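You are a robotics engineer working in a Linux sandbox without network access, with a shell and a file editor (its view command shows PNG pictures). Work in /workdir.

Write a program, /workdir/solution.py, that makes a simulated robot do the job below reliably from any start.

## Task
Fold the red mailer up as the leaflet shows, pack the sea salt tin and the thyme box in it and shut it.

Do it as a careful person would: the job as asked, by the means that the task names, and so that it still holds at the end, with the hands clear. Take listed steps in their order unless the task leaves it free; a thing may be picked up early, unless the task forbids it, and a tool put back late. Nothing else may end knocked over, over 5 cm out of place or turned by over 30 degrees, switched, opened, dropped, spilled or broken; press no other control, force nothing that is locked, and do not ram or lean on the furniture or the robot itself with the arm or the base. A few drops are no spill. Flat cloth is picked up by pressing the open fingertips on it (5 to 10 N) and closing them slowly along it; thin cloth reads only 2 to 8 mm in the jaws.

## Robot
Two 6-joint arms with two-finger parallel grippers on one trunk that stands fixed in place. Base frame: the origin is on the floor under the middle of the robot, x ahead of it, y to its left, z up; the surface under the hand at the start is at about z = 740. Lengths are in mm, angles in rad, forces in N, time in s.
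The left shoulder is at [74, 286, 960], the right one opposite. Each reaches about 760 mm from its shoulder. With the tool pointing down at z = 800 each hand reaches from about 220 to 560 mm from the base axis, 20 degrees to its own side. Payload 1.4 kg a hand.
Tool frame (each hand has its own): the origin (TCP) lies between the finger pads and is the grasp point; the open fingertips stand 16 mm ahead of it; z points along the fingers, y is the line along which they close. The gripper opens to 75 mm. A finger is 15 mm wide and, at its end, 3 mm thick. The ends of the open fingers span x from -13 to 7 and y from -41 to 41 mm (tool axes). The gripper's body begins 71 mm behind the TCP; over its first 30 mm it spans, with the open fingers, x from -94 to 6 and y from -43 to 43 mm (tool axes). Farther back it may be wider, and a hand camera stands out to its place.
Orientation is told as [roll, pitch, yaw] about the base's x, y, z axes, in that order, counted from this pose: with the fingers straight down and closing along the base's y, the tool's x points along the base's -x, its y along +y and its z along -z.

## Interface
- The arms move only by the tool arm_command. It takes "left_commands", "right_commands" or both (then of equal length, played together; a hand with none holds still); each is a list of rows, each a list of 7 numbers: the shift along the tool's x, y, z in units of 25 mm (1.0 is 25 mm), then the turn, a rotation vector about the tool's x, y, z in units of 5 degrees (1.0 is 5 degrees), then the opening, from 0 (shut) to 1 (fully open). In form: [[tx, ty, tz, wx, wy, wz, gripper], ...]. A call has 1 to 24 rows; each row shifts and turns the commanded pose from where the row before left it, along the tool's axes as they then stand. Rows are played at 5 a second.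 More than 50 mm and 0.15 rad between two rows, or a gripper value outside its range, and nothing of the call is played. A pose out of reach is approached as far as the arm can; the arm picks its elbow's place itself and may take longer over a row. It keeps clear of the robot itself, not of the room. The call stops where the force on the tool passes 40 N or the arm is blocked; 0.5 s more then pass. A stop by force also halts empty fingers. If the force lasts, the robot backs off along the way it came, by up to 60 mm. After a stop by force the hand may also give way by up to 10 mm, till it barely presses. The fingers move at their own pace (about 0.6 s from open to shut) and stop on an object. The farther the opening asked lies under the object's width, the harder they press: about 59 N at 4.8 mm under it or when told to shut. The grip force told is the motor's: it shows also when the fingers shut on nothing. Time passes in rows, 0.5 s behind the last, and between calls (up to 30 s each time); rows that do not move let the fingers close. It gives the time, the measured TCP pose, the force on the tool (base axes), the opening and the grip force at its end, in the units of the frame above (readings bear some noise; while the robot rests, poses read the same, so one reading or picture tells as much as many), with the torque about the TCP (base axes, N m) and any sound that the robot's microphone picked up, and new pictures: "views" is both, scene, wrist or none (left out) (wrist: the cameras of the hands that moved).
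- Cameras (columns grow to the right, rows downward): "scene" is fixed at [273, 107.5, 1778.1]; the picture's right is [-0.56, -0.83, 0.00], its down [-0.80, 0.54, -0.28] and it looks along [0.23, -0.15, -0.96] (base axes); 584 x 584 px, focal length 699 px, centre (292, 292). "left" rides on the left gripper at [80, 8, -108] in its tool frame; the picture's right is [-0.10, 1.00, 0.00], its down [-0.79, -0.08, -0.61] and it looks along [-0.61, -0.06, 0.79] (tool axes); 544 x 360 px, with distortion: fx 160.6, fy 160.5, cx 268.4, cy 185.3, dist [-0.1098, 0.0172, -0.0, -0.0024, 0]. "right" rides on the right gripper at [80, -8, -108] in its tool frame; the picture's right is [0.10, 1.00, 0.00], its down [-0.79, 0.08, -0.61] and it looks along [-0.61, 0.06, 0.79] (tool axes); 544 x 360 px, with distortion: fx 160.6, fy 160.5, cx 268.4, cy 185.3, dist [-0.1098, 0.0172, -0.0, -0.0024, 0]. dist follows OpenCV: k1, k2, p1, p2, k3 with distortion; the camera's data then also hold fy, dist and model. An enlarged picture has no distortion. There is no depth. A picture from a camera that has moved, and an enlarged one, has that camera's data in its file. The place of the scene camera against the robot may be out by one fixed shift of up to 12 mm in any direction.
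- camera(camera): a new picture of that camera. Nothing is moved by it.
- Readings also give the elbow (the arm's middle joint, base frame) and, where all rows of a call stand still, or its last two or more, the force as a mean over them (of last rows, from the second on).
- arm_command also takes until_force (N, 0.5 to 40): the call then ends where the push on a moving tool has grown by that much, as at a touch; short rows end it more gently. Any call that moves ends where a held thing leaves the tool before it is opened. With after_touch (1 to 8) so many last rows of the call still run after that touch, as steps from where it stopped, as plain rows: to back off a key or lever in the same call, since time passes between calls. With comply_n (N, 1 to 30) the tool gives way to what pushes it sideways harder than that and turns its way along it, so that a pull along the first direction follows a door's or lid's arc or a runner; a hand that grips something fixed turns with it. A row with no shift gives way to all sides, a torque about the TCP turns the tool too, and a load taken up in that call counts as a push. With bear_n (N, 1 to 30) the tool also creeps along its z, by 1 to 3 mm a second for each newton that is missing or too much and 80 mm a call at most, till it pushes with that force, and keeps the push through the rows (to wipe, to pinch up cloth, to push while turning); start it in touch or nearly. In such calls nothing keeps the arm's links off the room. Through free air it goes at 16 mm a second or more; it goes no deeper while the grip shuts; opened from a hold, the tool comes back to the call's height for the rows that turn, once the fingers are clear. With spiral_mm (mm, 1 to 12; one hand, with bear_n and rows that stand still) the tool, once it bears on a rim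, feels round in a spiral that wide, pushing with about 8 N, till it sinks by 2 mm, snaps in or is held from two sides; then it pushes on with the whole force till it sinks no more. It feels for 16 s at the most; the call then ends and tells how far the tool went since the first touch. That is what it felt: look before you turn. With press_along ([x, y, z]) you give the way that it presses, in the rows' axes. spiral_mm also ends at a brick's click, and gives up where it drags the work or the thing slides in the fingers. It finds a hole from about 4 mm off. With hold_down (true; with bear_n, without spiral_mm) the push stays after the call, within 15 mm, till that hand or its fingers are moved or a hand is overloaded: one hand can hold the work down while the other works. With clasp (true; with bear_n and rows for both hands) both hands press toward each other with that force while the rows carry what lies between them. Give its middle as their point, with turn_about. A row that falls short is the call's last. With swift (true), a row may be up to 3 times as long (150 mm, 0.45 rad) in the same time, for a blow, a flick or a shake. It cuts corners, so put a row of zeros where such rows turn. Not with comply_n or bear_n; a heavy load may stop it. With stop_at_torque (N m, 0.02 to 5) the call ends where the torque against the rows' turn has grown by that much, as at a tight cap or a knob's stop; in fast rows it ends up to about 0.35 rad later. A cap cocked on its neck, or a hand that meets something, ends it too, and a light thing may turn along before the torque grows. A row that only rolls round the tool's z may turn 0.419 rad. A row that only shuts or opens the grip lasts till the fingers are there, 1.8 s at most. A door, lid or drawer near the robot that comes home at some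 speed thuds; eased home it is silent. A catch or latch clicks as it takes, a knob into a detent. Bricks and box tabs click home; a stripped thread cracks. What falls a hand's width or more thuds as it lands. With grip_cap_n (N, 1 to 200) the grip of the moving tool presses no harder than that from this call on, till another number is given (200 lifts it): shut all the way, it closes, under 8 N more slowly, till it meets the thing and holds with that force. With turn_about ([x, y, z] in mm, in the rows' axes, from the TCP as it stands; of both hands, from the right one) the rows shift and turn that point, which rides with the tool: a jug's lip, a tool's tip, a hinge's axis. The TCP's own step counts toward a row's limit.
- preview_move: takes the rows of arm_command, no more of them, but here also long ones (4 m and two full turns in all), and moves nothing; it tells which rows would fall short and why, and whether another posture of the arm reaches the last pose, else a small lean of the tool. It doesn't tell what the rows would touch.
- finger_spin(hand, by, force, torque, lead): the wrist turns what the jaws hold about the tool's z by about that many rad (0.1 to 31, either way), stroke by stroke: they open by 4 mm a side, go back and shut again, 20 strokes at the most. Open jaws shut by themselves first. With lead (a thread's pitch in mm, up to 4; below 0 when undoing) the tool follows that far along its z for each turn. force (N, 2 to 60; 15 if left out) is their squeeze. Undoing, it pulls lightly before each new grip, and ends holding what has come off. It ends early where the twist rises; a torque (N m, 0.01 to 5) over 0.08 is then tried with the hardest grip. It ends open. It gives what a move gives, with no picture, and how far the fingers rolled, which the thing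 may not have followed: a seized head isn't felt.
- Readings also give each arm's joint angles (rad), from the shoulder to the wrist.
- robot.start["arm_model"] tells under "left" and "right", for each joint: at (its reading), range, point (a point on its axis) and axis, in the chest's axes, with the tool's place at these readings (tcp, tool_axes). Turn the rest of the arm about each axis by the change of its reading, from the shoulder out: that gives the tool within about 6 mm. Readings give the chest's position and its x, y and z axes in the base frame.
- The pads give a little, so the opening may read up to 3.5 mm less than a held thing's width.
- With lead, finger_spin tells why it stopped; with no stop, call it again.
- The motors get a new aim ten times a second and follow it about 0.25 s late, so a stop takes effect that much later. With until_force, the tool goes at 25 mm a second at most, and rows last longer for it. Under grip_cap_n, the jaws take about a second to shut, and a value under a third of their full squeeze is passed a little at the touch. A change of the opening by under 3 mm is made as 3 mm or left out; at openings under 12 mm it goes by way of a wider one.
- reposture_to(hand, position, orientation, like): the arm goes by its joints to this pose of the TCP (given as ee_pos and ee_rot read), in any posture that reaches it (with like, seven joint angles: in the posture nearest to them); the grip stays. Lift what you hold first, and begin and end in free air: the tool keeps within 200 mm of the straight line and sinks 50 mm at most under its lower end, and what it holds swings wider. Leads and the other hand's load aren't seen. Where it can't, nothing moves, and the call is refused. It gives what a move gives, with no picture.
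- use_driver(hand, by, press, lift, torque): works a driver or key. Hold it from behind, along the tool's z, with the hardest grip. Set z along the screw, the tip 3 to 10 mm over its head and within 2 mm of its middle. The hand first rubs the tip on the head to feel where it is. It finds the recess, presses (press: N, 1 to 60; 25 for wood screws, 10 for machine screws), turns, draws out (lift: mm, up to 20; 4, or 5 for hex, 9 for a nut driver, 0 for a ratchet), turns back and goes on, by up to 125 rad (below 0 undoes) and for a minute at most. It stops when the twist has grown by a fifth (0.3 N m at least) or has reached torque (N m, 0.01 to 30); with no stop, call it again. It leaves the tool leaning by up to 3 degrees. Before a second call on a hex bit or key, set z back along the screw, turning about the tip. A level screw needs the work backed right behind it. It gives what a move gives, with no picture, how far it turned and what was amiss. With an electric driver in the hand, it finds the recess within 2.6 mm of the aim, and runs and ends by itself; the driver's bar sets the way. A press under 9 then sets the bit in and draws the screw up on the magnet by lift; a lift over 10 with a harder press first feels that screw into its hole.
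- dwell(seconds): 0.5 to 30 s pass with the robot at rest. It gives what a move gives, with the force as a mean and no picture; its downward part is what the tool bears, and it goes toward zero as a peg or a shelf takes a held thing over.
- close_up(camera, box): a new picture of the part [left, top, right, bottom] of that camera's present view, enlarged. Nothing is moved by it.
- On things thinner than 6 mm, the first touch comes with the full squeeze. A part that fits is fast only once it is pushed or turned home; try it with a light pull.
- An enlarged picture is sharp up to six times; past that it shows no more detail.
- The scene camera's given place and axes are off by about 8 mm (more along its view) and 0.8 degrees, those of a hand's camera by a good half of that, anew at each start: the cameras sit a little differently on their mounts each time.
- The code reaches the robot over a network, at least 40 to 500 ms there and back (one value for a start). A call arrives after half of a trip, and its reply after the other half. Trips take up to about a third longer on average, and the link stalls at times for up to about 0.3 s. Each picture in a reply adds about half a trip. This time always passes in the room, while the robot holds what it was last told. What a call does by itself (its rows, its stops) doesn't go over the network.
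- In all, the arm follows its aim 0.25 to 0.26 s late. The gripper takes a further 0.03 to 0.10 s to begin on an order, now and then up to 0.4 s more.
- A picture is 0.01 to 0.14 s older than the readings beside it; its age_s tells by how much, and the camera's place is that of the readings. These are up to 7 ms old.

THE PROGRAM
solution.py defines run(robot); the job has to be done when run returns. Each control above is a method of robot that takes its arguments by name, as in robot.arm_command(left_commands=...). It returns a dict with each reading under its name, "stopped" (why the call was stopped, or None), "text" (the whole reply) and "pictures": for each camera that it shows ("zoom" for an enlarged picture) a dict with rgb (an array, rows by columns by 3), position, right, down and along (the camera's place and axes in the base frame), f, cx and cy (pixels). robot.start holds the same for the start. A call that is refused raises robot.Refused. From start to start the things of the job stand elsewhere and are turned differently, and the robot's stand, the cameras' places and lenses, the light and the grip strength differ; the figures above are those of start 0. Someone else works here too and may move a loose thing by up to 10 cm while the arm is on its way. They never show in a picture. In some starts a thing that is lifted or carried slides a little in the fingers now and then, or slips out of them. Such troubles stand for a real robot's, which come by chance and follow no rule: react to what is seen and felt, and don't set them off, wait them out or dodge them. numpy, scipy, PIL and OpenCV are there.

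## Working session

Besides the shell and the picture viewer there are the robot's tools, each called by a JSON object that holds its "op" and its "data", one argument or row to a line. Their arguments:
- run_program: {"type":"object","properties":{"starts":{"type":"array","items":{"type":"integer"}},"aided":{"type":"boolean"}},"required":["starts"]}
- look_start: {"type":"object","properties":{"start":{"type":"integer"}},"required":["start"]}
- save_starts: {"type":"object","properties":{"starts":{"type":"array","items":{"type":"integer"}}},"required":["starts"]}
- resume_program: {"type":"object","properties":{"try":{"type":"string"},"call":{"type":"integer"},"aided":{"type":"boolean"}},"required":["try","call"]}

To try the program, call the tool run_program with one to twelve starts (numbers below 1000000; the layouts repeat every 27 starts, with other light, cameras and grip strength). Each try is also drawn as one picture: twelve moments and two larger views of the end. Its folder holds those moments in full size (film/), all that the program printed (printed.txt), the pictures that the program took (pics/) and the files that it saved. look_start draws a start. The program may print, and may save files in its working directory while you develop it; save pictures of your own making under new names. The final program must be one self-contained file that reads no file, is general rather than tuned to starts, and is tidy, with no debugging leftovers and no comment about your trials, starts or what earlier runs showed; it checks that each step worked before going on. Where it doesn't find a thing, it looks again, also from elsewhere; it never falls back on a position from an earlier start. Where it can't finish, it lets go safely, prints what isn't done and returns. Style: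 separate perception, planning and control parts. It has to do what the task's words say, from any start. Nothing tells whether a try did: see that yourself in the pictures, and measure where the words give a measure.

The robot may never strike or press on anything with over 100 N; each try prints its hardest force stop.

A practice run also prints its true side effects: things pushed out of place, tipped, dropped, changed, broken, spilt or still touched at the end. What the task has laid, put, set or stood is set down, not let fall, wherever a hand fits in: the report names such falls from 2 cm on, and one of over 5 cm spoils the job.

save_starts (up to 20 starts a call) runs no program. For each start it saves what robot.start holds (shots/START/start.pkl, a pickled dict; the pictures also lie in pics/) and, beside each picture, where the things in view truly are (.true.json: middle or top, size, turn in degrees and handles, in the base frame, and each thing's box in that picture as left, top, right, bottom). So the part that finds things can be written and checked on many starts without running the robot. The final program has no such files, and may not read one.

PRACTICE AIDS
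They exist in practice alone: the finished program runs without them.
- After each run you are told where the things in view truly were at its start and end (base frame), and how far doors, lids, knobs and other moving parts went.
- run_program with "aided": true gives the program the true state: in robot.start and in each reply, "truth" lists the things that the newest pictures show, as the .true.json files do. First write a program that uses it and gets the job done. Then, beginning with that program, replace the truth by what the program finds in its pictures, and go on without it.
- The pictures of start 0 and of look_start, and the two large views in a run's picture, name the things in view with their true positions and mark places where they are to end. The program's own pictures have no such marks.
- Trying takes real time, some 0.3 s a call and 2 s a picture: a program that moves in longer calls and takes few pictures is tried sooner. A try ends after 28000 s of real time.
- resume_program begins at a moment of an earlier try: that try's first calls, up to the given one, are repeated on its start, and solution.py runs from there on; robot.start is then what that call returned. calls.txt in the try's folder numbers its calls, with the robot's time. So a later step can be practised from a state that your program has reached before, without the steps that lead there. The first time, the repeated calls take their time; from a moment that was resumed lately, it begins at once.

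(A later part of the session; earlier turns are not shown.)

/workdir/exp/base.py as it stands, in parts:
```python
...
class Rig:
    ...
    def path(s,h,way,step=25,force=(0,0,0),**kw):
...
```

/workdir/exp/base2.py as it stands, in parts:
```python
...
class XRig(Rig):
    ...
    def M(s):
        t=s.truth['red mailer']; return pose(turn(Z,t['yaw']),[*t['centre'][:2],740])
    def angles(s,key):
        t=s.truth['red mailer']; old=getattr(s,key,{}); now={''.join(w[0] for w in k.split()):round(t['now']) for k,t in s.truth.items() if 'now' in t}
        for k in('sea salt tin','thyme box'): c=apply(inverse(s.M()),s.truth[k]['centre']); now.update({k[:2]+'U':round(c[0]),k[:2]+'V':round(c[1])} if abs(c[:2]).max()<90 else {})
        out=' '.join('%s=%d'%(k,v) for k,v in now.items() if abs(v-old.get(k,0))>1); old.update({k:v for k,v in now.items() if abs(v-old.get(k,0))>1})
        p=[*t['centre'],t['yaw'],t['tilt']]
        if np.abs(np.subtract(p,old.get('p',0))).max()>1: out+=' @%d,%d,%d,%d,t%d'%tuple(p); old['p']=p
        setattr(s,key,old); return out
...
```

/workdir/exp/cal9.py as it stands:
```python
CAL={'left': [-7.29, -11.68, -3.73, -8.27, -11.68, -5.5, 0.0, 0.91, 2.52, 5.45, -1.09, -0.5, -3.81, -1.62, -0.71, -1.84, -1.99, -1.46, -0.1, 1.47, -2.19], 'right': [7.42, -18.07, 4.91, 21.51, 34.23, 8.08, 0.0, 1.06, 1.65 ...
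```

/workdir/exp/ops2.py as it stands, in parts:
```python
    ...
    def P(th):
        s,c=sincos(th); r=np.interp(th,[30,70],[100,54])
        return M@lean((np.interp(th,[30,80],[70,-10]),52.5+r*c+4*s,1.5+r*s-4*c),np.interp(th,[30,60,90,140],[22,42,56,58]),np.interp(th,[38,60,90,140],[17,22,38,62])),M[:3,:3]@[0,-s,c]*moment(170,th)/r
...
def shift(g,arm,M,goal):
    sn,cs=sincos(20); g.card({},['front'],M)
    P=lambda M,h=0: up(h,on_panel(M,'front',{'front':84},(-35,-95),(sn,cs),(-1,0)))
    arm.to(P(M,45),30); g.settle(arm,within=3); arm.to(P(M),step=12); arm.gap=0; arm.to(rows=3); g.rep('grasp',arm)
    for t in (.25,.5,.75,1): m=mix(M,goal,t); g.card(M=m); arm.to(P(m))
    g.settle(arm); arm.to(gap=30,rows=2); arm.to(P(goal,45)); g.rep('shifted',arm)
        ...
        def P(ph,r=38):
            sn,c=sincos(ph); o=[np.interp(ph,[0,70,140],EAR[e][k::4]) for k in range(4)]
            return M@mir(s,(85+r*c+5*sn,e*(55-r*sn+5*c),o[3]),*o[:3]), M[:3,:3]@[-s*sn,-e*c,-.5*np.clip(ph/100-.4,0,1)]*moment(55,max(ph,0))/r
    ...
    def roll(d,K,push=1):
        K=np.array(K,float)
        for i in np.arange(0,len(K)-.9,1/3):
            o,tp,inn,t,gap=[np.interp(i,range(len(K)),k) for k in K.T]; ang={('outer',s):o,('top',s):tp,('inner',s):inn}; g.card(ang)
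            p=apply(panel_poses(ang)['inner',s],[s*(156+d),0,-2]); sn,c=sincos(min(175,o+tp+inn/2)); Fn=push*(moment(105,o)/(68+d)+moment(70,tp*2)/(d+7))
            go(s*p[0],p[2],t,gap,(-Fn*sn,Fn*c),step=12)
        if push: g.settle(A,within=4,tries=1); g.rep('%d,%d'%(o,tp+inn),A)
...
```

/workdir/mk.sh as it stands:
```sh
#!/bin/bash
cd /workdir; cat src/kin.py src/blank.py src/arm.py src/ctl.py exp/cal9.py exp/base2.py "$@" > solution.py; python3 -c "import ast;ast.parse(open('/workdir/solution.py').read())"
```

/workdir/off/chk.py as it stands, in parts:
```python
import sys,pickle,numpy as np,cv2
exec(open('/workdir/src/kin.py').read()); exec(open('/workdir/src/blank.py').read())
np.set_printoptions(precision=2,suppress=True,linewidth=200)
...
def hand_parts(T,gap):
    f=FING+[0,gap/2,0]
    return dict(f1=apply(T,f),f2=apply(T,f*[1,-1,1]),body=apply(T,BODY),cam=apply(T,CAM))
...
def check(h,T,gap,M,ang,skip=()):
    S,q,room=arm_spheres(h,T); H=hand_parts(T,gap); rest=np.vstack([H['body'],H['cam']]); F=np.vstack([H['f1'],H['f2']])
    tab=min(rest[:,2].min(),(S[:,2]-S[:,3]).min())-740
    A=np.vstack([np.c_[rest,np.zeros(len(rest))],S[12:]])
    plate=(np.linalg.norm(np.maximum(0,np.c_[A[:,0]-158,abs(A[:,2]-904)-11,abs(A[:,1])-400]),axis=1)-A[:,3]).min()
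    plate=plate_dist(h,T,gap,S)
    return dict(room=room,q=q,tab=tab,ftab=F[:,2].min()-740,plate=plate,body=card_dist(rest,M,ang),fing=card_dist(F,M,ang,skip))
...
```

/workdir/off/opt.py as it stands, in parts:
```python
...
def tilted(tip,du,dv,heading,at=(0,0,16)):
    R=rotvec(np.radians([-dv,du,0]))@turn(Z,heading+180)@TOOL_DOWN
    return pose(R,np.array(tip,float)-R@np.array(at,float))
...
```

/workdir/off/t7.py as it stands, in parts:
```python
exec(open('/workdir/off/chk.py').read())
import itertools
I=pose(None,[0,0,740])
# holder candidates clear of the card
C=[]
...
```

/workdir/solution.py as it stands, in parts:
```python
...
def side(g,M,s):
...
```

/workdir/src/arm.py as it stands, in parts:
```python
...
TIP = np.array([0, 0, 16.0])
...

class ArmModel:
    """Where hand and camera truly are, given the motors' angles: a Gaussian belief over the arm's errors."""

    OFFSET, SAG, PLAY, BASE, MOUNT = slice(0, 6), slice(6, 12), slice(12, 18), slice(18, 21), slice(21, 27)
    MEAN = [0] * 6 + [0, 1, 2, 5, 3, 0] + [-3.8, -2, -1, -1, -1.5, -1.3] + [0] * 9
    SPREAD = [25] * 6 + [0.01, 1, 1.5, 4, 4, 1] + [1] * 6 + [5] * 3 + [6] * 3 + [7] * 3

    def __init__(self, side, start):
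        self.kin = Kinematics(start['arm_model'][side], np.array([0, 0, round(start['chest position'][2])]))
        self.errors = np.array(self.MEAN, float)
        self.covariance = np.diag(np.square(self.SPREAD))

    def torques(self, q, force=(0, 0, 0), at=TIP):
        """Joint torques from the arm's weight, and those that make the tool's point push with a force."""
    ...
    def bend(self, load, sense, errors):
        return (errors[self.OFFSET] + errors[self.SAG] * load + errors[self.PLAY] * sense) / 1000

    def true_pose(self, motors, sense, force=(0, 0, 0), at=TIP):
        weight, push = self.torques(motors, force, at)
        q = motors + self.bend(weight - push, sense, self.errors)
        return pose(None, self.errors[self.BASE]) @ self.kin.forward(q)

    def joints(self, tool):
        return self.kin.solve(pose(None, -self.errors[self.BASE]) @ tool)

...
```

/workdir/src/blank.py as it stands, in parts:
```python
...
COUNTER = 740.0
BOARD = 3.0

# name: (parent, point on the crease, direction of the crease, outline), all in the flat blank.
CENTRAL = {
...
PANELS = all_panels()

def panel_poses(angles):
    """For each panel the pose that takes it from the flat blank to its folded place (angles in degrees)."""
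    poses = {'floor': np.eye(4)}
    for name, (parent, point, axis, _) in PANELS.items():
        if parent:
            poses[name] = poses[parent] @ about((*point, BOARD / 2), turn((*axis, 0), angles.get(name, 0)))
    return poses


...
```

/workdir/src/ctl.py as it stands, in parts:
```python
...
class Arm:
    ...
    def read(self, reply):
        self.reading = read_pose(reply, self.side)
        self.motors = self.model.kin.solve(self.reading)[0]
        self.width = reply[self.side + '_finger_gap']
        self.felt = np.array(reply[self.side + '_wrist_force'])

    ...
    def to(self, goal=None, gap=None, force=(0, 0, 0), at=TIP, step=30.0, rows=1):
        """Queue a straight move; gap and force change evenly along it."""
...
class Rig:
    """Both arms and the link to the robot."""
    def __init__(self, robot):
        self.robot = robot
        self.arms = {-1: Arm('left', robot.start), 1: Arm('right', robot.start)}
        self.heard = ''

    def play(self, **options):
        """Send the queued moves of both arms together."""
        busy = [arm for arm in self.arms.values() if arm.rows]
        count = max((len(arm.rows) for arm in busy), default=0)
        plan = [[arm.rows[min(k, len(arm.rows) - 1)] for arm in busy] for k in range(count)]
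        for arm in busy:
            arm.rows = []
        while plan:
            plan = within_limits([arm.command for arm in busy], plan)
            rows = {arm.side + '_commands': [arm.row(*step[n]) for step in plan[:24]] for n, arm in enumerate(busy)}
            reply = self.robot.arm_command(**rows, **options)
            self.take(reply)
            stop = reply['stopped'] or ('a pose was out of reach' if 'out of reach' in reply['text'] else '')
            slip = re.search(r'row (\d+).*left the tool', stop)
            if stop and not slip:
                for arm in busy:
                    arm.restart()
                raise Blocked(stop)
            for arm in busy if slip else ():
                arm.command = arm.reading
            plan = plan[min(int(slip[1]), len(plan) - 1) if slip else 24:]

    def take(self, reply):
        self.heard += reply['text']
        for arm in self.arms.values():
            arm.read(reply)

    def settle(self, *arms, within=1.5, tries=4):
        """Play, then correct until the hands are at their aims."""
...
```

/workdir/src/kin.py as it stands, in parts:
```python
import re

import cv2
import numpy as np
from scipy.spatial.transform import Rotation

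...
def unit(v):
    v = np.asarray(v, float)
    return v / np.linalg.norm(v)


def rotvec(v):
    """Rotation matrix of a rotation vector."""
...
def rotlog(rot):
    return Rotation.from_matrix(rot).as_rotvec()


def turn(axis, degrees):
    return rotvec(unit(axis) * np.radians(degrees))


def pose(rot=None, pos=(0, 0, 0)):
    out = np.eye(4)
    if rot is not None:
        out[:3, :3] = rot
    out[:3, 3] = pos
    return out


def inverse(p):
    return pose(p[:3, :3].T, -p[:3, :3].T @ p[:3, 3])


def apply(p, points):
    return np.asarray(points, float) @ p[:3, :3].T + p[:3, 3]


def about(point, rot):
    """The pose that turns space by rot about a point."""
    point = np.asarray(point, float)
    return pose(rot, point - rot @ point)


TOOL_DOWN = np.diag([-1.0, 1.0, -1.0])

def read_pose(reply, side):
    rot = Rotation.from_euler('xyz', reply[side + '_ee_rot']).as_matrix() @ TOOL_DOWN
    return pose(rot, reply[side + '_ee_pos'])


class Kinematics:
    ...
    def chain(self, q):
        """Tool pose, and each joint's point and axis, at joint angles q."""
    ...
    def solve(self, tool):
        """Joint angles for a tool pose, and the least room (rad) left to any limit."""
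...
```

View /workdir/pics/m.png

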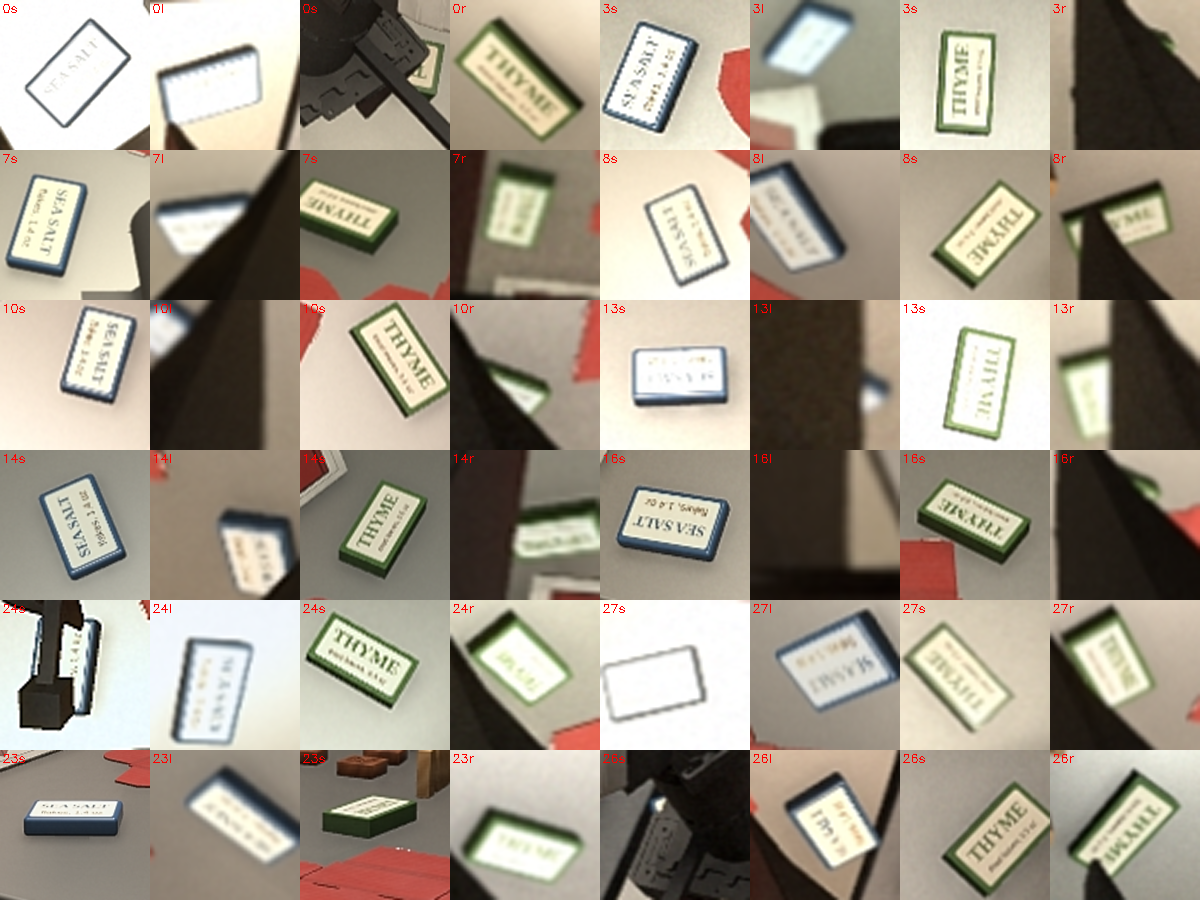

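```bash
cd /workdir && cp -r src src_old && python3 - <<'E'
s=open('src/blank.py').read()
a=s.index('def panel_poses')
s=s[:a].rstrip('\n')+'''
HINGES = list(PANELS)[1:]
FREEDOMS = ['x', 'y', 'lift', 'yaw', 'tip', 'roll'] + HINGES
FLAT = dict.fromkeys(FREEDOMS, 0.0)


def place(x, y, yaw):
    return pose(turn(Z, yaw), [x, y, COUNTER])


def frame(state):
    """The pose of the mailer's floor. A half-made mailer may tip back on to its lid."""
    tilt = rotvec(np.radians([-state['tip'], state['roll'], 0]))
    return place(state['x'], state['y'], state['yaw']) @ shift(state['lift'] * Z) @ about(HALF_DEPTH * Y, tilt)


def panel_poses(angles):
    """For each panel the pose that takes it from the flat blank to its folded place (angles in degrees)."""
    poses = {'floor': np.eye(4)}
    for name in HINGES:
        parent, point, axis, _ = PANELS[name]
        poses[name] = poses[parent] @ about((*point, BOARD / 2), turn((*axis, 0), angles.get(name, 0)))
    return poses


def border_points(spacing=5):
    """Points round all panels of the blank: panel number, place, outward normal, and whether on a cut edge."""
    rows = []
    outlines = [panel[3].astype(np.float32) for panel in PANELS.values()]
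    for number, outline in enumerate(outlines):
        for a, b in zip(outline, np.roll(outline, -1, 0)):
            count = int(np.linalg.norm(b - a) / spacing)
            normal = unit([b[1] - a[1], a[0] - b[0]])
            for point in a + np.outer(np.arange(count) + 0.5, b - a) / max(count, 1):
                cut = all(cv2.pointPolygonTest(other, tuple(point + normal), False) < 0 for other in outlines)
                on_tab = abs(point[0]) > 213 and 14 < abs(point[1]) < 40
                if not on_tab:
                    rows.append((number, (*point, BOARD / 2), (*normal, 0), cut))
    return [np.array(column) for column in zip(*rows)]


def hangs_on(name, hinge):
    return name is not None and (name == hinge or hangs_on(PANELS[name][0], hinge))
'''
s=s.replace('BOARD = 3.0\n','BOARD = 3.0\nHALF_DEPTH = 52.5\n')
open('src/blank.py','w').write(s)
s=open('src/kin.py').read()
s=s.replace('''    return v / np.linalg.norm(v)
''','''    return v / np.sqrt((v * v).sum(-1, keepdims=True) + 1e-18)


def sincos(degrees):
    return np.sin(np.radians(degrees)), np.cos(np.radians(degrees))
''').replace('''def inverse(p):''','''def shift(vector):
    return pose(None, vector)


def inverse(p):''').replace('''TOOL_DOWN =''','''def corners(low, high):
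    return np.array(list(itertools.product(*zip(low, high))), float)


TOOL_DOWN =''',1).replace('import re\n','import itertools\nimport re\n')
open('src/kin.py','w').write(s)
s=open('src/arm.py').read()
s=s.replace('''        self.covariance = np.diag(np.square(self.SPREAD))
''','''        self.mount = inverse(read_pose(start, side)) @ camera_pose(start['pictures'][side])
''').replace('''    def joints(self, tool):''','''    def camera(self, motors, sense, force, at):
        """The camera's true pose, and how each error shifts (3 rows) and turns (3 rows) it."""
        load = np.subtract(*self.torques(motors, force, at))
        tool, points, axes = self.kin.chain(motors + self.bend(load, sense, self.errors))
        camera = tool @ self.mount @ nudge(self.errors[self.MOUNT])
        joints = np.vstack([np.cross(axes, camera[:3, 3] - points).T, axes.T]) / 1000
        effects = np.hstack([joints, joints * load, joints * sense, np.eye(6, 3), nudge_effects(camera)])
        return shift(self.errors[self.BASE]) @ camera, effects

    def solids(self, tool, gap):
        """Convex pieces that enclose hand and arm."""
        points = self.kin.chain(self.joints(tool)[0])[1] + self.errors[self.BASE]
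        finger = FINGER + gap / 2 * Y
        return ([apply(tool, part) for part in (finger, finger * (1, -1, 1), *HAND)]
                + [np.vstack([a + 52 * BALL, b + 52 * BALL]) for a, b in zip(points[1:4], points[2:5])])

    def joints(self, tool):''').replace('''

class ArmModel''','''FINGER = np.array([(x, y, z) for z, back, thick in ((17, -6, 4), (-25, -50, 18), (-48, -92, 28), (-71, -92, 28))
                   for x in (back, 8) for y in (-1, thick)], float)
HAND = [corners((-94, -66, -101), (6, 66, -66)), corners((-80, -36, -200), (-8, 36, -101)),
        corners((0, -12, -138), (70, 12, -115)), corners((60, -26, -138), (104, 26, -96))]
BALL = unit(np.vstack([corners((-1, -1, -1), (1, 1, 1)), np.eye(3), -np.eye(3)]))


def camera_pose(picture):
    axes = np.transpose([picture['right'], picture['down'], picture['along']])
    return pose(Rotation.from_matrix(axes).as_matrix(), picture['position'])


def nudge(errors):
    """A small shift (mm) and turn (mrad) of a camera in its own axes."""
    return pose(rotvec(errors[3:6] / 1000), errors[:3])


def nudge_effects(camera):
    return np.kron(np.diag([1, 0.001]), camera[:3, :3])


class ArmModel''',1).replace(": a Gaussian belief over the arm's errors."," and the arm's errors.").replace('pose(None, ','shift(')
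open('src/arm.py','w').write(s)
E
cat > src/see.py <<'E'


# ---------------------------------------------------------------- perception

RED = 0.2
BORDER_PANEL, BORDER_POINT, BORDER_NORMAL, BORDER_CUT = border_points()
MOVED_BY = np.array([[key not in PANELS or hangs_on(name, key) for key in FREEDOMS] for name in PANELS])
SIDES = [ConvexHull(panel[3]).equations for panel in PANELS.values()]


def project(lens, local):
    """Pixels of points given in a camera's axes."""
    x, y = np.moveaxis(local[..., :2] / np.maximum(local[..., 2:], 3), -1, 0)
    if 'dist' in lens:
        k1, k2, p1, p2, _ = lens['dist']
        square = np.minimum(x * x + y * y, 9)
        scale = 1 + k1 * square + k2 * square ** 2 + np.clip(2 * p1 * y + 2 * p2 * x, -0.1, 0.1)
        x, y = x * scale + p2 * square, y * scale + p1 * square
    return np.stack([lens['cx'] + lens['f'] * x, lens['cy'] + lens.get('fy', lens['f']) * y], -1) - 0.5


def sample(image, pixels):
    """An image at a table of pixels; zero outside it."""
    pixels = np.clip(pixels, -9, 9999).astype(np.float32)
    return cv2.remap(image, pixels[..., 0], pixels[..., 1], cv2.INTER_LINEAR)


def paint(mask, pixels, value=1):
    hull = cv2.convexHull(np.round(np.clip(pixels, -2e4, 2e4) * 8).astype(np.int32))
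    cv2.fillConvexPoly(mask, hull, value, cv2.LINE_8, 3)


class View:
    """A picture, the place of its camera, and which part of it the robot does not hide."""

    SHRINK = 3

    def __init__(self, name, picture, locate, solids):
        self.name, self.lens, self.locate = name, picture, locate
        self.pose = locate()[0]
        self.rgb = cv2.GaussianBlur(picture['rgb'].astype(np.float32), (0, 0), 0.7)
        r, g, b = np.moveaxis(self.rgb, -1, 0)
        self.red = (r - 2 * g + b) / (r + g + 40)
        self.clear = np.ones_like(r)
        for solid in solids:
            local = apply(inverse(self.pose), solid)
            if np.linalg.norm(local.mean(0)) > 60 and local[:, 2].max() > 10:
                paint(self.clear, project(picture, local), 0)
        self.clear = cv2.erode(self.clear, np.ones((7, 7)), borderValue=0)
        vote = np.where(self.red > RED, 1, -self.clear).astype(np.float32)
        self.vote = cv2.resize(vote, None, fx=1 / self.SHRINK, fy=1 / self.SHRINK, interpolation=cv2.INTER_AREA)

    def pixels(self, points):
        return project(self.lens, apply(inverse(self.pose), points))


def climb(score, start, steps, rounds):
    """Pattern search: better the entries of a dict one at a time, with steps that halve each round."""
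    best, top = dict(start), score(start)
    for level in range(rounds):
        for _ in range(4):
            before = top
            for key, sign in itertools.product(steps, (1, -1)):
                while (value := score(trial := {**best, key: best[key] + sign * steps[key] / 2 ** level})) > top:
                    best, top = trial, value
            if top == before:
                break
    return best, top


@functools.lru_cache(8)
def folded_corners(angles):
    poses = panel_poses(dict(zip(HINGES, angles)))
    parts = [apply(poses[name], np.insert(panel[3], 2, BOARD / 2, 1)) for name, panel in PANELS.items()]
    return np.vstack(parts), np.cumsum([len(part) for part in parts])[:-1]


def silhouette(view, state):
    points, cuts = folded_corners(tuple(state[name] for name in HINGES))
    mask = np.zeros_like(view.vote)
    for part in np.split((view.pixels(apply(frame(state), points)) + 0.5) / view.SHRINK - 0.5, cuts):
        paint(mask, part)
    return mask


def overlap(views, state):
    """Red pixels, less others, inside the outline that the mailer would have."""
    return sum(float(np.vdot(silhouette(view, state), view.vote)) for view in views)


def search_mailer(views, state):
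    """The place on the counter, and the turn, at which a mailer folded like this matches the views best."""
    score = functools.partial(overlap, views)
    seeds = [max(({**state, 'x': x, 'y': y, 'yaw': yaw} for x in range(280, 600, 60) for y in range(-270, 300, 60)),
                 key=score) for yaw in range(-180, 180, 20)]
    return max((climb(score, seed, {'x': 24, 'y': 24, 'yaw': 8}, 3) for seed in sorted(seeds, key=score)[-5:]),
               key=lambda found: found[1])[0]


def first_hit(eye, targets, poses):
    """For rays from the eye: how far before each target the first panel is met; minus infinity for none."""
    share = np.full(len(targets), np.inf)
    for panel, sides in zip(poses, SIDES):
        back = inverse(panel)
        start, ray = apply(back, eye), (targets - eye) @ back[:3, :3].T
        along = (BOARD / 2 - start[2]) / (ray[:, 2] + 1e-9)
        inside = ((start + along[:, None] * ray)[:, :2] @ sides[:, :2].T + sides[:, 2]).max(1) < 0.5
        share = np.where(inside & (along > 0), np.minimum(share, along), share)
    return (1 - share) * np.linalg.norm(targets - eye, axis=1)


def red_borders(view, poses):
    """Points at which the view should show red ending: their panel numbers, places and outward directions."""
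    eye, rots = view.pose[:3, 3], poses[BORDER_PANEL, :3, :3]
    points = np.einsum('nij,nj->ni', rots, BORDER_POINT) + poses[BORDER_PANEL, :3, 3]
    normals, faces, sight = np.einsum('nij,nj->ni', rots, BORDER_NORMAL), rots[:, :, 2], unit(eye - points)
    facing = np.sign((faces * sight).sum(1))[:, None]
    outward = unit(np.cross(np.cross(faces, normals), sight)) * facing
    points = points + BOARD / 2 * np.where(BORDER_CUT[:, None], faces * facing, outward)
    shows_cut = BORDER_CUT & ((normals * sight).sum(1) > 0.55)
    beside = first_hit(eye, points + 3 * outward, poses)
    seen = (first_hit(eye, points, poses) < 2) & np.where(shows_cut, beside < -4, np.isinf(beside))
    seen &= (sample(view.clear, view.pixels(points)[None])[0] > 0.9) & ((points - eye) @ view.pose[:3, 2] > 30)
    return BORDER_PANEL[seen], points[seen], outward[seen]


def border_offsets(view, points, outward, reach):
    """How far (mm) outside each point the red really ends; nan where it does not within reach."""
    steps = np.arange(-reach - 1.5, reach + 1.6, 0.5)
    pixels = view.pixels(points[:, None] + steps[:, None] * outward[:, None])
    red, clear = sample(view.red, pixels) - RED, sample(view.clear, pixels)
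    inner, outer = red[:, 3:-3], red[:, 4:-2]
    ends = (inner > 0) & (outer <= 0) & (red[:, :-6] > 0) & (red[:, 6:] < -0.04) & (clear[:, 6:] > 0.9)
    places = np.where(ends, steps[3:-3] + 0.5 * inner / np.maximum(inner - outer, 1e-6), np.inf)
    nearest = places[np.arange(len(places)), np.abs(places).argmin(1)]
    return np.where(np.isinf(nearest), np.nan, nearest)


def freedom_twists(state, poses):
    """For each freedom of the mailer, the velocity at the base's origin and the spin that one unit of it gives."""
    pivot = apply(poses[0], HALF_DEPTH * Y)
    axles = [((state['x'], state['y'], 0), Z), (pivot, -poses[0, :3, 0]), (pivot, poses[0, :3, 1])]
    axles += [(apply(panel, (*PANELS[name][1], BOARD / 2)), panel[:3, :2] @ PANELS[name][2])
              for name, panel in zip(HINGES, poses[1:])]
    return np.vstack([np.eye(3, 6), np.radians([[*np.cross(point, axis), *axis] for point, axis in axles])])


def fit_mailer(views, state, prior, spreads, reaches, unknown=None):
    """Gauss-Newton fit of the mailer's borders to the views.

    Each view may be a little off. unknown maps camera names to (errors, spreads) that are fitted too, in place.
    Gives the state, its standard deviations, and for each panel the share of its expected border that was found.
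    """
    unknown = unknown or {}
    jitter = [0.4] * 3 + [1.2] * 3 + [0.5] if unknown else [0.8] * 3 + [2.0] * 3 + [0.4]
    values = {'mailer': np.array([state[key] for key in FREEDOMS], float)}
    means, widths = [[prior[key] for key in FREEDOMS]], [[spreads[key] for key in FREEDOMS]]
    for view in views:
        values[view] = np.zeros(7)
        means.append(np.zeros(7))
        widths.append([0.3] * 6 + [0.5] if view.name == 'scene' else jitter)
    for name, (errors, spread) in unknown.items():
        values[name] = errors
        means.append(errors.copy())
        widths.append(spread)
    means, weights = np.concatenate(means), 1 / np.concatenate(widths) ** 2
    slots = dict(zip(values, np.split(np.arange(len(means)), np.cumsum([len(part) for part in values.values()]))))
    for reach in reaches:
        state = dict(zip(FREEDOMS, values['mailer']))
        poses = frame(state) @ np.array(list(panel_poses(state).values()))
        twists = freedom_twists(state, poses)
        matrix, pull = np.diag(weights), weights * (means - np.concatenate(list(values.values())))
        expected, found = np.zeros((2, len(PANELS)))
        for view in views:
            camera, effects = view.locate()
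            view.pose = camera @ nudge(values[view])
            panels, points, outward = red_borders(view, poses)
            if not len(points):
                continue
            offsets = border_offsets(view, points, outward, reach) - values[view][6]
            trust = np.nan_to_num(1 / (1 + (offsets * 3 / reach) ** 2) ** 2) / max(0.8, reach / 4) ** 2
            by_mailer = np.hstack([outward, np.cross(points, outward)]) @ twists.T * MOVED_BY[panels]
            by_camera = -np.hstack([outward, np.cross(points - camera[:3, 3], outward)])
            columns = [by_mailer, by_camera @ nudge_effects(camera), np.ones((len(points), 1))]
            used = [*slots['mailer'], *slots[view]]
            if view.name in unknown:
                columns.append(by_camera @ effects)
                used += list(slots[view.name])
            slopes = np.hstack(columns)
            matrix[np.ix_(used, used)] += slopes.T @ (slopes * trust[:, None])
            pull[used] += slopes.T @ (trust * np.nan_to_num(offsets))
            expected += np.bincount(panels, minlength=len(PANELS))
            found += np.bincount(panels, np.abs(offsets) < 1.5, len(PANELS))
        change = np.linalg.solve(matrix, pull)
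        for key, part in values.items():
            part += change[slots[key]]
    deviations = dict(zip(FREEDOMS, np.sqrt(np.diag(np.linalg.inv(matrix)))))
    return dict(zip(FREEDOMS, values['mailer'])), deviations, (found, expected)
E
sed -i 's/^import itertools/import functools\nimport itertools/; s/^from scipy.spatial.transform/from scipy.spatial import ConvexHull\nfrom scipy.spatial.transform/' src/kin.py
cat > off/lib.py <<'E'
import pickle,sys,time,os
os.environ['OMP_NUM_THREADS']=os.environ['OPENBLAS_NUM_THREADS']='1'
for _f in 'kin blank arm see see2 plan ctl'.split():
    if os.path.exists(f'/workdir/src/{_f}.py'): exec(compile(open(f'/workdir/src/{_f}.py').read(),_f,'exec'))
np.set_printoptions(precision=2,suppress=True,linewidth=200)
def overlay(v,state,text=''):
    im=v.lens['rgb'][...,::-1].copy(); im[v.clear<.5]=im[v.clear<.5]*.6+[70,30,0]
    if state:
        poses=frame(state)@np.array(list(panel_poses(state).values())); k,P,o=red_borders(v,poses)
        if len(P):
            for p,d in zip(v.pixels(P),border_offsets(v,P,o,2)): cv2.circle(im,tuple((p*8).round().astype(int).tolist()),10,(0,255,0) if abs(d)<1.5 else (255,0,255),-1,cv2.LINE_AA,3)
    cv2.putText(im,text,(3,20),0,.7,(0,255,255),2); return im
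def sheet(ims,cols,size=400,f='/workdir/pics/m.png'):
    out=[]
    for im in ims:
        k=size/max(im.shape[:2]); im=cv2.resize(im,None,fx=k,fy=k,interpolation=cv2.INTER_AREA); out.append(im)
    h=max(i.shape[0] for i in out); out=[np.pad(i,((0,h-i.shape[0]),(0,size-i.shape[1]),(0,0))) for i in out]
    while len(out)%cols: out.append(out[0]*0)
    cv2.imwrite(f,np.vstack([np.hstack(out[i:i+cols]) for i in range(0,len(out),cols)]))
E
cat > off/t10.py <<'E'
exec(open('/workdir/off/lib.py').read()); exec(open('/workdir/exp/cal9.py').read())
s0=pickle.load(open('/workdir/shots/9/start.pkl','rb'))
for st,n in((9,26),(9,8),(36,8),(63,8)):
    Mo={h:ArmModel(h,s0) for h in('left','right')}; se=np.zeros(6); V=[]
    for e in pickle.load(open(f'/workdir/runs/007_start{st}/data.pkl','rb')):
        h=e['h']; p=e['r']['pictures'][h]
        if h=='scene': V.append(View(h,p,lambda C=camera_pose(p):(C@nudge(se),nudge_effects(C)),[])); continue
        if sum(v.name==h for v in V)>=n: continue
        m=Mo[h]; q=m.kin.solve(camera_pose(p)@inverse(m.mount))[0]
        V.append(View(h,p,functools.partial(m.camera,q,np.sign(e['ff']),np.zeros(3),TIP),m.solids(m.true_pose(q,np.sign(e['ff'])),e['move'][h+'_finger_gap'])))
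    t=time.time(); s=search_mailer(V[:1],FLAT); t1=time.time()
    sp={**dict.fromkeys(FREEDOMS,.1),'x':30,'y':30,'yaw':10,'tip':.01,'roll':.01,'lift':.01}
    r,d,(f,x)=fit_mailer(V,s,s,sp,(40,30,24,16,10,6,4,3,2,2),{'scene':(se,[6]*3+[10]*3),**{h:(m.errors,m.SPREAD) for h,m in Mo.items()}})
    print(st,n,'%.1f %.1f'%(t1-t,time.time()-t1),[round(r[k],1) for k in('x','y','yaw')],f.sum()/x.sum(),se)
    for h,m in Mo.items():
        ref=ArmModel(h,s0); ref.errors[:21]=CAL[h]; E=[]
        for du in(-40,0,40):
          for dv in (-30,30):
            q=ref.joints(pose(rotvec(np.radians([du,dv,0]))@TOOL_DOWN,[400,0,770]))[0]
            E.append(apply(inverse(frame(r))@m.true_pose(q,0),TIP)-apply(inverse(place(419,-27,-90))@ref.true_pose(q,0),TIP))
        print('  ',h,np.mean(E,0),np.std(E,0))
sheet([overlay(v,r) for v in V[1:7]],3,520)
E
python3 off/t10.py
```

```text
9 26 0.2 2.4 [np.float64(413.1), np.float64(-29.5), np.float64(-90.2)] 0.894510582010582 [  2.97   1.08   0.99 -14.8   11.11   4.39]
   left [-0.62 -1.04  1.53] [0.17 0.35 0.41]
   right [ 0.9  -0.49  1.3 ] [0.2  0.15 0.53]
9 8 0.2 0.7 [np.float64(413.7), np.float64(-29.1), np.float64(-90.2)] 0.8852511125238398 [  2.15   1.56   1.03 -13.75  11.9    3.28]
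   left [-0.15 -1.23  0.99] [0.18 0.49 0.38]
   right [ 0.93 -1.08  0.78] [0.32 0.21 0.48]
36 8 0.2 0.7 [np.float64(412.9), np.float64(-30.6), np.float64(-90.3)] 0.8287649145436956 [-1.53  3.4   7.32 -0.3  -1.39  8.53]
   left [0.45 0.73 1.3 ] [0.26 0.45 0.54]
   right [0.31 0.36 1.06] [0.41 0.23 0.58]
63 8 0.2 0.7 [np.float64(414.7), np.float64(-32.4), np.float64(-90.4)] 0.882314904623343 [ -4.75   2.97   7.02 -11.79  -1.59   3.1 ]
   left [0.13 0.12 0.51] [0.47 0.83 0.42]
   right [ 0.04 -0.39  0.45] [0.27 0.16 0.44]
```

View /workdir/pics/m.png

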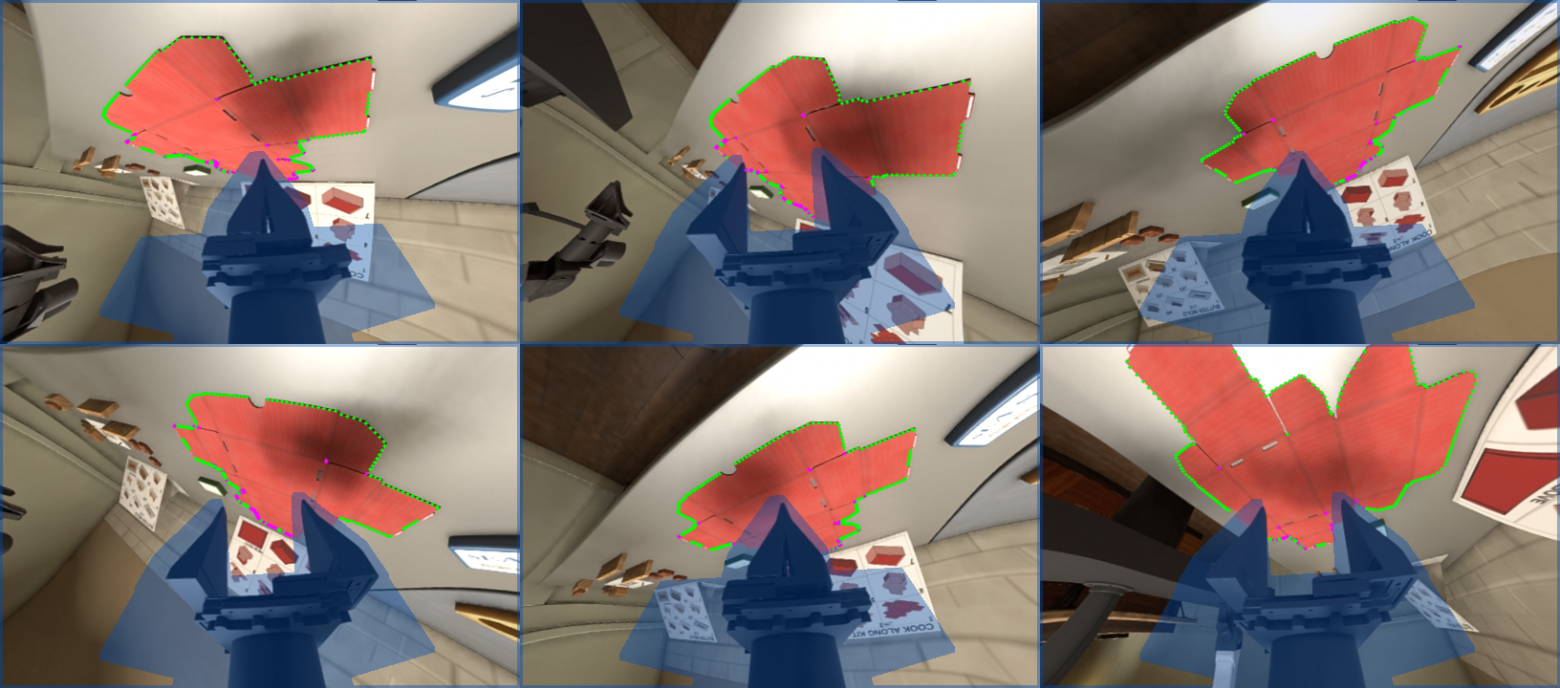

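```bash
cd /workdir && cat > off/t11.py <<'E'
exec(open('/workdir/off/opt.py').read()); exec(open('/workdir/off/lib.py').read())
s0=pickle.load(open('/workdir/shots/9/start.pkl','rb')); m=ArmModel('right',s0); M=place(385,0,-90); rng=np.random.default_rng(0)
def ok(T,h=52):
    c=check('right',T,0,M,{},list(PANELS)); return c['room']>.3 and min(c['tab'],c['ftab']+8)>h and c['plate']>25 and max(P[:,0].max() for P in hand_parts(T,0).values())<570
C=[]
while len(C)<500:
    x=(*(rng.integers([-2,-5,5],[15,8,13])*10).tolist(),*(rng.integers([-5,-9,-48],[13,9,8])*5).tolist()); T=M@tilted(x[:3],*x[3:])
    if m.joints(T)[1]>.3 and (T@m.mount)[2,2]<-.35 and ok(T): C.append((x,T,m.joints(T)[0]))
park=M@tilted((215,30,130),20,0,-90); qp=m.joints(park)[0]
def tipJ(q,s):
    t,p,a=m.kin.chain(q); J=np.cross(a,apply(t,TIP)-p).T/1000; return np.hstack([J,J*m.torques(q)[0],J*s,np.eye(3),np.zeros((3,6))])
TJ=np.vstack([tipJ(c[2],rng.choice([-1,1],6)) for c in C[:150]]); W=TJ.T@TJ/150; cache={}
def info(q,s):
    k=(q.tobytes(),s.tobytes())
    if k not in cache: E=m.camera(q,s,np.zeros(3),TIP)[1]/np.array([.5]*3+[.0016]*3)[:,None]; cache[k]=E.T@E
    return cache[k]
def cost(I):
    Q=[qp]+[C[i][2] for i in I]+[qp]; A=np.diag(1/np.square(m.SPREAD))+sum(info(b,np.sign(b-a)) for a,b in zip(Q,Q[1:]))
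    return np.sqrt((np.linalg.inv(A)*W).sum())+.3*sum(max(0,abs(b-a).max()-1.7) for a,b in zip(Q,Q[1:]))
def fine(I):
    Ts=[park]+[C[i][1] for i in I]+[park]; return all(ok(pose(a[:3,:3]@rotvec(rotlog(a[:3,:3].T@b[:3,:3])*t),a[:3,3]*(1-t)+b[:3,3]*t),48) for a,b in zip(Ts,Ts[1:]) for t in(.25,.5,.75))
for n in(7,9):
    I=list(rng.integers(0,500,n)); c=cost(I)
    for it in range(9000):
        J=I.copy()
        if it%4: J[rng.integers(n)]=rng.integers(500)
        else: a,b=rng.integers(0,n,2); J[a],J[b]=J[b],J[a]
        d=cost(J)
        if d<c+.004*(1-it/6000): I,c=J,d
    print(n,c,fine(I),[C[i][0] for i in I])
E
sed -i 's/^exec(open(.\/workdir\/src\/kin.py.).read()); exec(open(.\/workdir\/src\/blank.py.).read())/&/' off/chk.py; time python3 off/t11.py
```

```text
7 0.7198752752228298 True [(20, 40, 70, 10, -20, 35), (110, -50, 110, 10, 20, 15), (20, 60, 120, -20, -35, -60), (0, 40, 70, -20, -20, -145), (100, -30, 80, 45, 25, -165), (100, -40, 120, 35, -30, -130), (-20, 70, 70, 45, -30, -130)]
9 0.6417905762930526 False [(120, 50, 90, 0, -20, -165), (60, 10, 80, 35, -45, -145), (120, 40, 120, 10, -30, -105), (-20, -40, 90, 30, -25, 10), (120, -10, 80, 25, 5, 35), (-20, 20, 70, 45, 20, -55), (10, 70, 80, -25, -40, -10), (70, 70, 110, -25, -25, -100), (120, 10, 100, 55, 20, -200)]
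real	0m7.016s
user	0m7.021s
sys	0m0.087s
```

```bash
cd /workdir && python3 - <<'E'
s=open('src/see.py').read()
a=s.index('def border_offsets'); b=s.index('def freedom_twists')
s=s[:a]+'''def border_offsets(view, points, outward, reach):
    """How far (mm) outside each point the red really ends, nan if not within reach, and the size of a pixel there."""
    grain = 1 / np.linalg.norm(view.pixels(points + outward) - view.pixels(points), axis=1).clip(0.2)
    scale = np.maximum(1, grain)
    steps = np.arange(-reach - 1.5, reach + 1.6, 0.5)
    pixels = view.pixels(points[:, None] + steps[:, None] * (outward * scale[:, None])[:, None])
    red, clear = sample(view.red, pixels) - RED, sample(view.clear, pixels)
    inner, outer = red[:, 3:-3], red[:, 4:-2]
    ends = (inner > 0) & (outer <= 0) & (red[:, :-6] > 0) & (red[:, 6:] < -0.04) & (clear[:, 6:] > 0.9)
    places = np.where(ends, steps[3:-3] + 0.5 * inner / np.maximum(inner - outer, 1e-6), np.inf)
    nearest = places[np.arange(len(places)), np.abs(places).argmin(1)]
    return np.where(np.isinf(nearest), np.nan, nearest * scale), grain


'''+s[b:]
s=s.replace('''            offsets = border_offsets(view, points, outward, reach) - values[view][6]
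            trust = np.nan_to_num(1 / (1 + (offsets * 3 / reach) ** 2) ** 2) / max(0.8, reach / 4) ** 2
''','''            offsets, grain = border_offsets(view, points, outward, reach)
            offsets -= values[view][6] * grain
            noise = np.hypot(0.3 + reach / 6, grain / 2)
            trust = np.nan_to_num(1 / (1 + (offsets / noise / 2) ** 2) ** 2) / noise ** 2
''').replace("np.ones((len(points), 1))]","grain[:, None]]").replace("np.abs(offsets) < 1.5, len","np.abs(offsets) < 2 * noise, len")
open('src/see.py','w').write(s)
s=open('src/arm.py').read().replace("corners((-94, -66, -101), (6, 66, -66))","corners((-94, -48, -101), (6, 48, -66))"); open('src/arm.py','w').write(s)
s=open('off/lib.py').read().replace("border_offsets(v,P,o,2))","border_offsets(v,P,o,2)[0])"); open('off/lib.py','w').write(s)
E
python3 off/t10.py
cat > src/plan.py <<'E'


# ---------------------------------------------------------------- planning
# Hand poses are given in the mailer's frame for the right hand (s = 1) and mirrored for the left (s = -1).

SURVEY = (430, -60, 200, 20, 0, -90)
WATCH = (230, 30, 130, 25, 0, -90)
CALIBRATION = [(20, 40, 70, 10, -20, 35), (110, -50, 110, 10, 20, 15), (20, 60, 120, -20, -35, -60),
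               (0, 40, 70, -20, -20, -145), (100, -30, 80, 45, 25, -165), (100, -40, 120, 35, -30, -130),
               (-20, 70, 70, 45, -30, -130), WATCH]


def tilted(s, u, v, w, out, back, heading, at=TIP):
    """The hand with its point at (u, v, w), leaning outward and toward the lid, its camera on the heading's side."""
    rot = rotvec(np.radians([-back, s * out, 0])) @ turn(Z, 270 + s * (heading - 90)) @ TOOL_DOWN
    return pose(rot, [s * u, v, w] - rot @ at)


def up(height, tool):
    return shift(height * Z) @ tool
E
cat > src/eyes.py <<'E'


class Eyes:
    """Takes pictures, and knows where each camera truly is."""

    SCENE_SPREAD = [7] * 3 + [12] * 3

    def __init__(self, rig):
        self.rig = rig
        self.hands = {arm.side: arm for arm in rig.arms.values()}
        self.lenses = rig.robot.start['pictures']
        self.scene_errors = np.zeros(6)

    def locate_scene(self):
        camera = camera_pose(self.lenses['scene']) @ nudge(self.scene_errors)
        return camera, nudge_effects(camera)

    def locator(self, name, picture=None):
        if name == 'scene':
            return self.locate_scene
        arm = self.hands[name]
        motors = arm.model.kin.solve(camera_pose(picture) @ inverse(arm.model.mount))[0] if picture else arm.motors
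        return functools.partial(arm.model.camera, motors, arm.sense, arm.force, arm.at)

    def view(self, name, points=None):
        """A whole picture, or a close-up of some points; None if these are out of the camera's sight."""
        if points is None:
            picture = self.rig.ask('camera', camera=name)['pictures'][name]
        else:
            size = np.array(self.lenses[name]['rgb'].shape[1::-1])
            pixels = project(self.lenses[name], apply(inverse(self.locator(name)()[0]), points))
            low, high = np.clip(pixels.min(0) - 15, 0, size), np.clip(pixels.max(0) + 15, 0, size)
            if (high - low).min() < 35:
                return None
            picture = self.rig.ask('close_up', camera=name, box=[int(n) for n in (*low, *high)])['pictures']['zoom']
        solids = [solid for arm in self.hands.values() for solid in arm.model.solids(arm.pose, arm.width)]
        return View(name, picture, self.locator(name, picture), solids)

    def views(self, points=None):
        self.rig.play()
        return [view for name in self.lenses if (view := self.view(name, points))]

    def unknowns(self):
        return {'scene': (self.scene_errors, self.SCENE_SPREAD),
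                **{name: (arm.model.errors, arm.model.SPREAD) for name, arm in self.hands.items()}}
E
python3 - <<'E'
s=open('/workdir/src/ctl.py').read()
s=s.replace("""            reply = self.robot.arm_command(**rows, **options)
            self.take(reply)
""","""            reply = self.ask('arm_command', **rows, **options)
""").replace('''    def take(self, reply):
        self.heard += reply['text']
        for arm in self.arms.values():
            arm.read(reply)
''','''    def ask(self, control, **arguments):
        """Call one of the robot's controls, and note the readings and sounds that come back."""
        reply = getattr(self.robot, control)(**arguments)
        self.clicks += sum(line.count('click') for line in reply['text'].splitlines() if line.startswith('heard'))
        for arm in self.arms.values():
            if arm.side + '_ee_pos' in reply:
                arm.read(reply)
        return reply
''').replace("self.heard = ''","self.clicks = 0")
open('/workdir/src/ctl.py','w').write(s)
E
mkdir -p dev; cat > dev/d1.py <<'E'
import pickle
np.set_printoptions(precision=1,suppress=True,linewidth=200)
def dump(v): return dict(name=v.name,lens={k:x for k,x in v.lens.items() if k!='rgb'},jpg=cv2.imencode('.png',v.lens['rgb'])[1],clear=cv2.imencode('.png',v.clear.astype('u1'))[1],pose=v.locate()[0])
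def run(robot):
    g=Rig(robot); e=Eyes(g); B=place(385,0,-90); truth={}; ask=g.ask
    def ask2(c,**k):
        r=ask(c,**k); truth.update({t['name']:t for t in r.get('truth',[])}); return r
    g.ask=ask2
    for s,a in g.arms.items(): a.to(B@tilted(s,*SURVEY))
    V=e.views(); st=search_mailer(V,FLAT)
    for s,a in g.arms.items():
        for p in CALIBRATION: a.to(B@tilted(s,*p),0,step=40); g.play(); V.append(e.view(a.side))
        a.to(B@tilted(s,*SURVEY),75); g.play()
    sp={**dict.fromkeys(FREEDOMS,.1),'x':30,'y':30,'yaw':10,'tip':.01,'roll':.01,'lift':.01}
    r,d,(f,x)=fit_mailer(V,st,st,sp,(40,30,24,16,10,6,4,3,2,2),e.unknowns()); t=truth['red mailer']
    print([round(st[k]) for k in('x','y','yaw')],[round(r[k]) for k in('x','y','yaw')],t['centre'],t['yaw'],'%.2f'%(f.sum()/x.sum()))
    G=frame(r)@inverse(place(*t['centre'][:2],t['yaw'])); M=frame(r)
    for s,a in g.arms.items(): a.to(B@tilted(s,*WATCH))
    W=e.views(apply(M,folded_corners((0,)*16)[0]))
    for s,n in((-1,'sea salt tin'),(1,'thyme box')): W+=e.views(apply(G,truth[n]['centre'])+corners((-50,-50,0),(50,50,1)))
    for s,a in g.arms.items():
        T=place(r['x'],r['y'],-90)@tilted(s,20,-20,3,10,0,-90); a.to(up(60,T),0); a.to(up(8,T)); g.settle(a); a.to(T,step=3); z=[]
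        for F in(5,10,20,10): a.to(force=-F*Z,rows=3); g.play(); z.append(apply(a.pose,TIP)[2]-743)
        print('touch',np.array(z)); a.to(rows=2); a.to(up(60,T)); a.to(B@tilted(s,*SURVEY)); g.play()
    pickle.dump(dict(V=[dump(v) for v in V],W=[dump(v) for v in W],truth=truth,G=G,state=r),open('data.pkl','wb'))
E
cat src/kin.py src/blank.py src/arm.py src/see.py src/plan.py src/ctl.py src/eyes.py dev/d1.py > solution.py
```

```text
9 26 0.3 2.6 [np.float64(412.8), np.float64(-29.5), np.float64(-90.2)] 0.9546748412524633 [  3.64   0.78   1.38 -15.29  10.34   4.9 ]
   left [-0.52 -1.03  1.6 ] [0.13 0.28 0.52]
   right [ 0.93 -0.56  1.3 ] [0.19 0.15 0.52]
9 8 0.3 0.8 [np.float64(413.2), np.float64(-29.2), np.float64(-90.2)] 0.9502518891687658 [  2.96   1.41   1.41 -14.28  10.93   3.71]
   left [-0.27 -1.1   1.36] [0.17 0.49 0.35]
   right [ 1.01 -1.13  0.96] [0.26 0.17 0.43]
36 8 0.2 0.8 [np.float64(412.6), np.float64(-31.0), np.float64(-90.3)] 0.948578728840626 [-1.27  2.92  7.34 -1.15 -1.74  8.56]
   left [0.6  0.93 1.35] [0.28 0.57 0.42]
   right [0.32 0.39 1.4 ] [0.34 0.19 0.62]
63 8 0.3 0.8 [np.float64(414.1), np.float64(-32.6), np.float64(-90.4)] 0.95 [ -4.15   2.72   7.17 -12.34  -2.17   3.51]
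   left [0.13 0.29 0.79] [0.44 0.84 0.33]
   right [-0.05 -0.21  0.61] [0.21 0.16 0.45]
```

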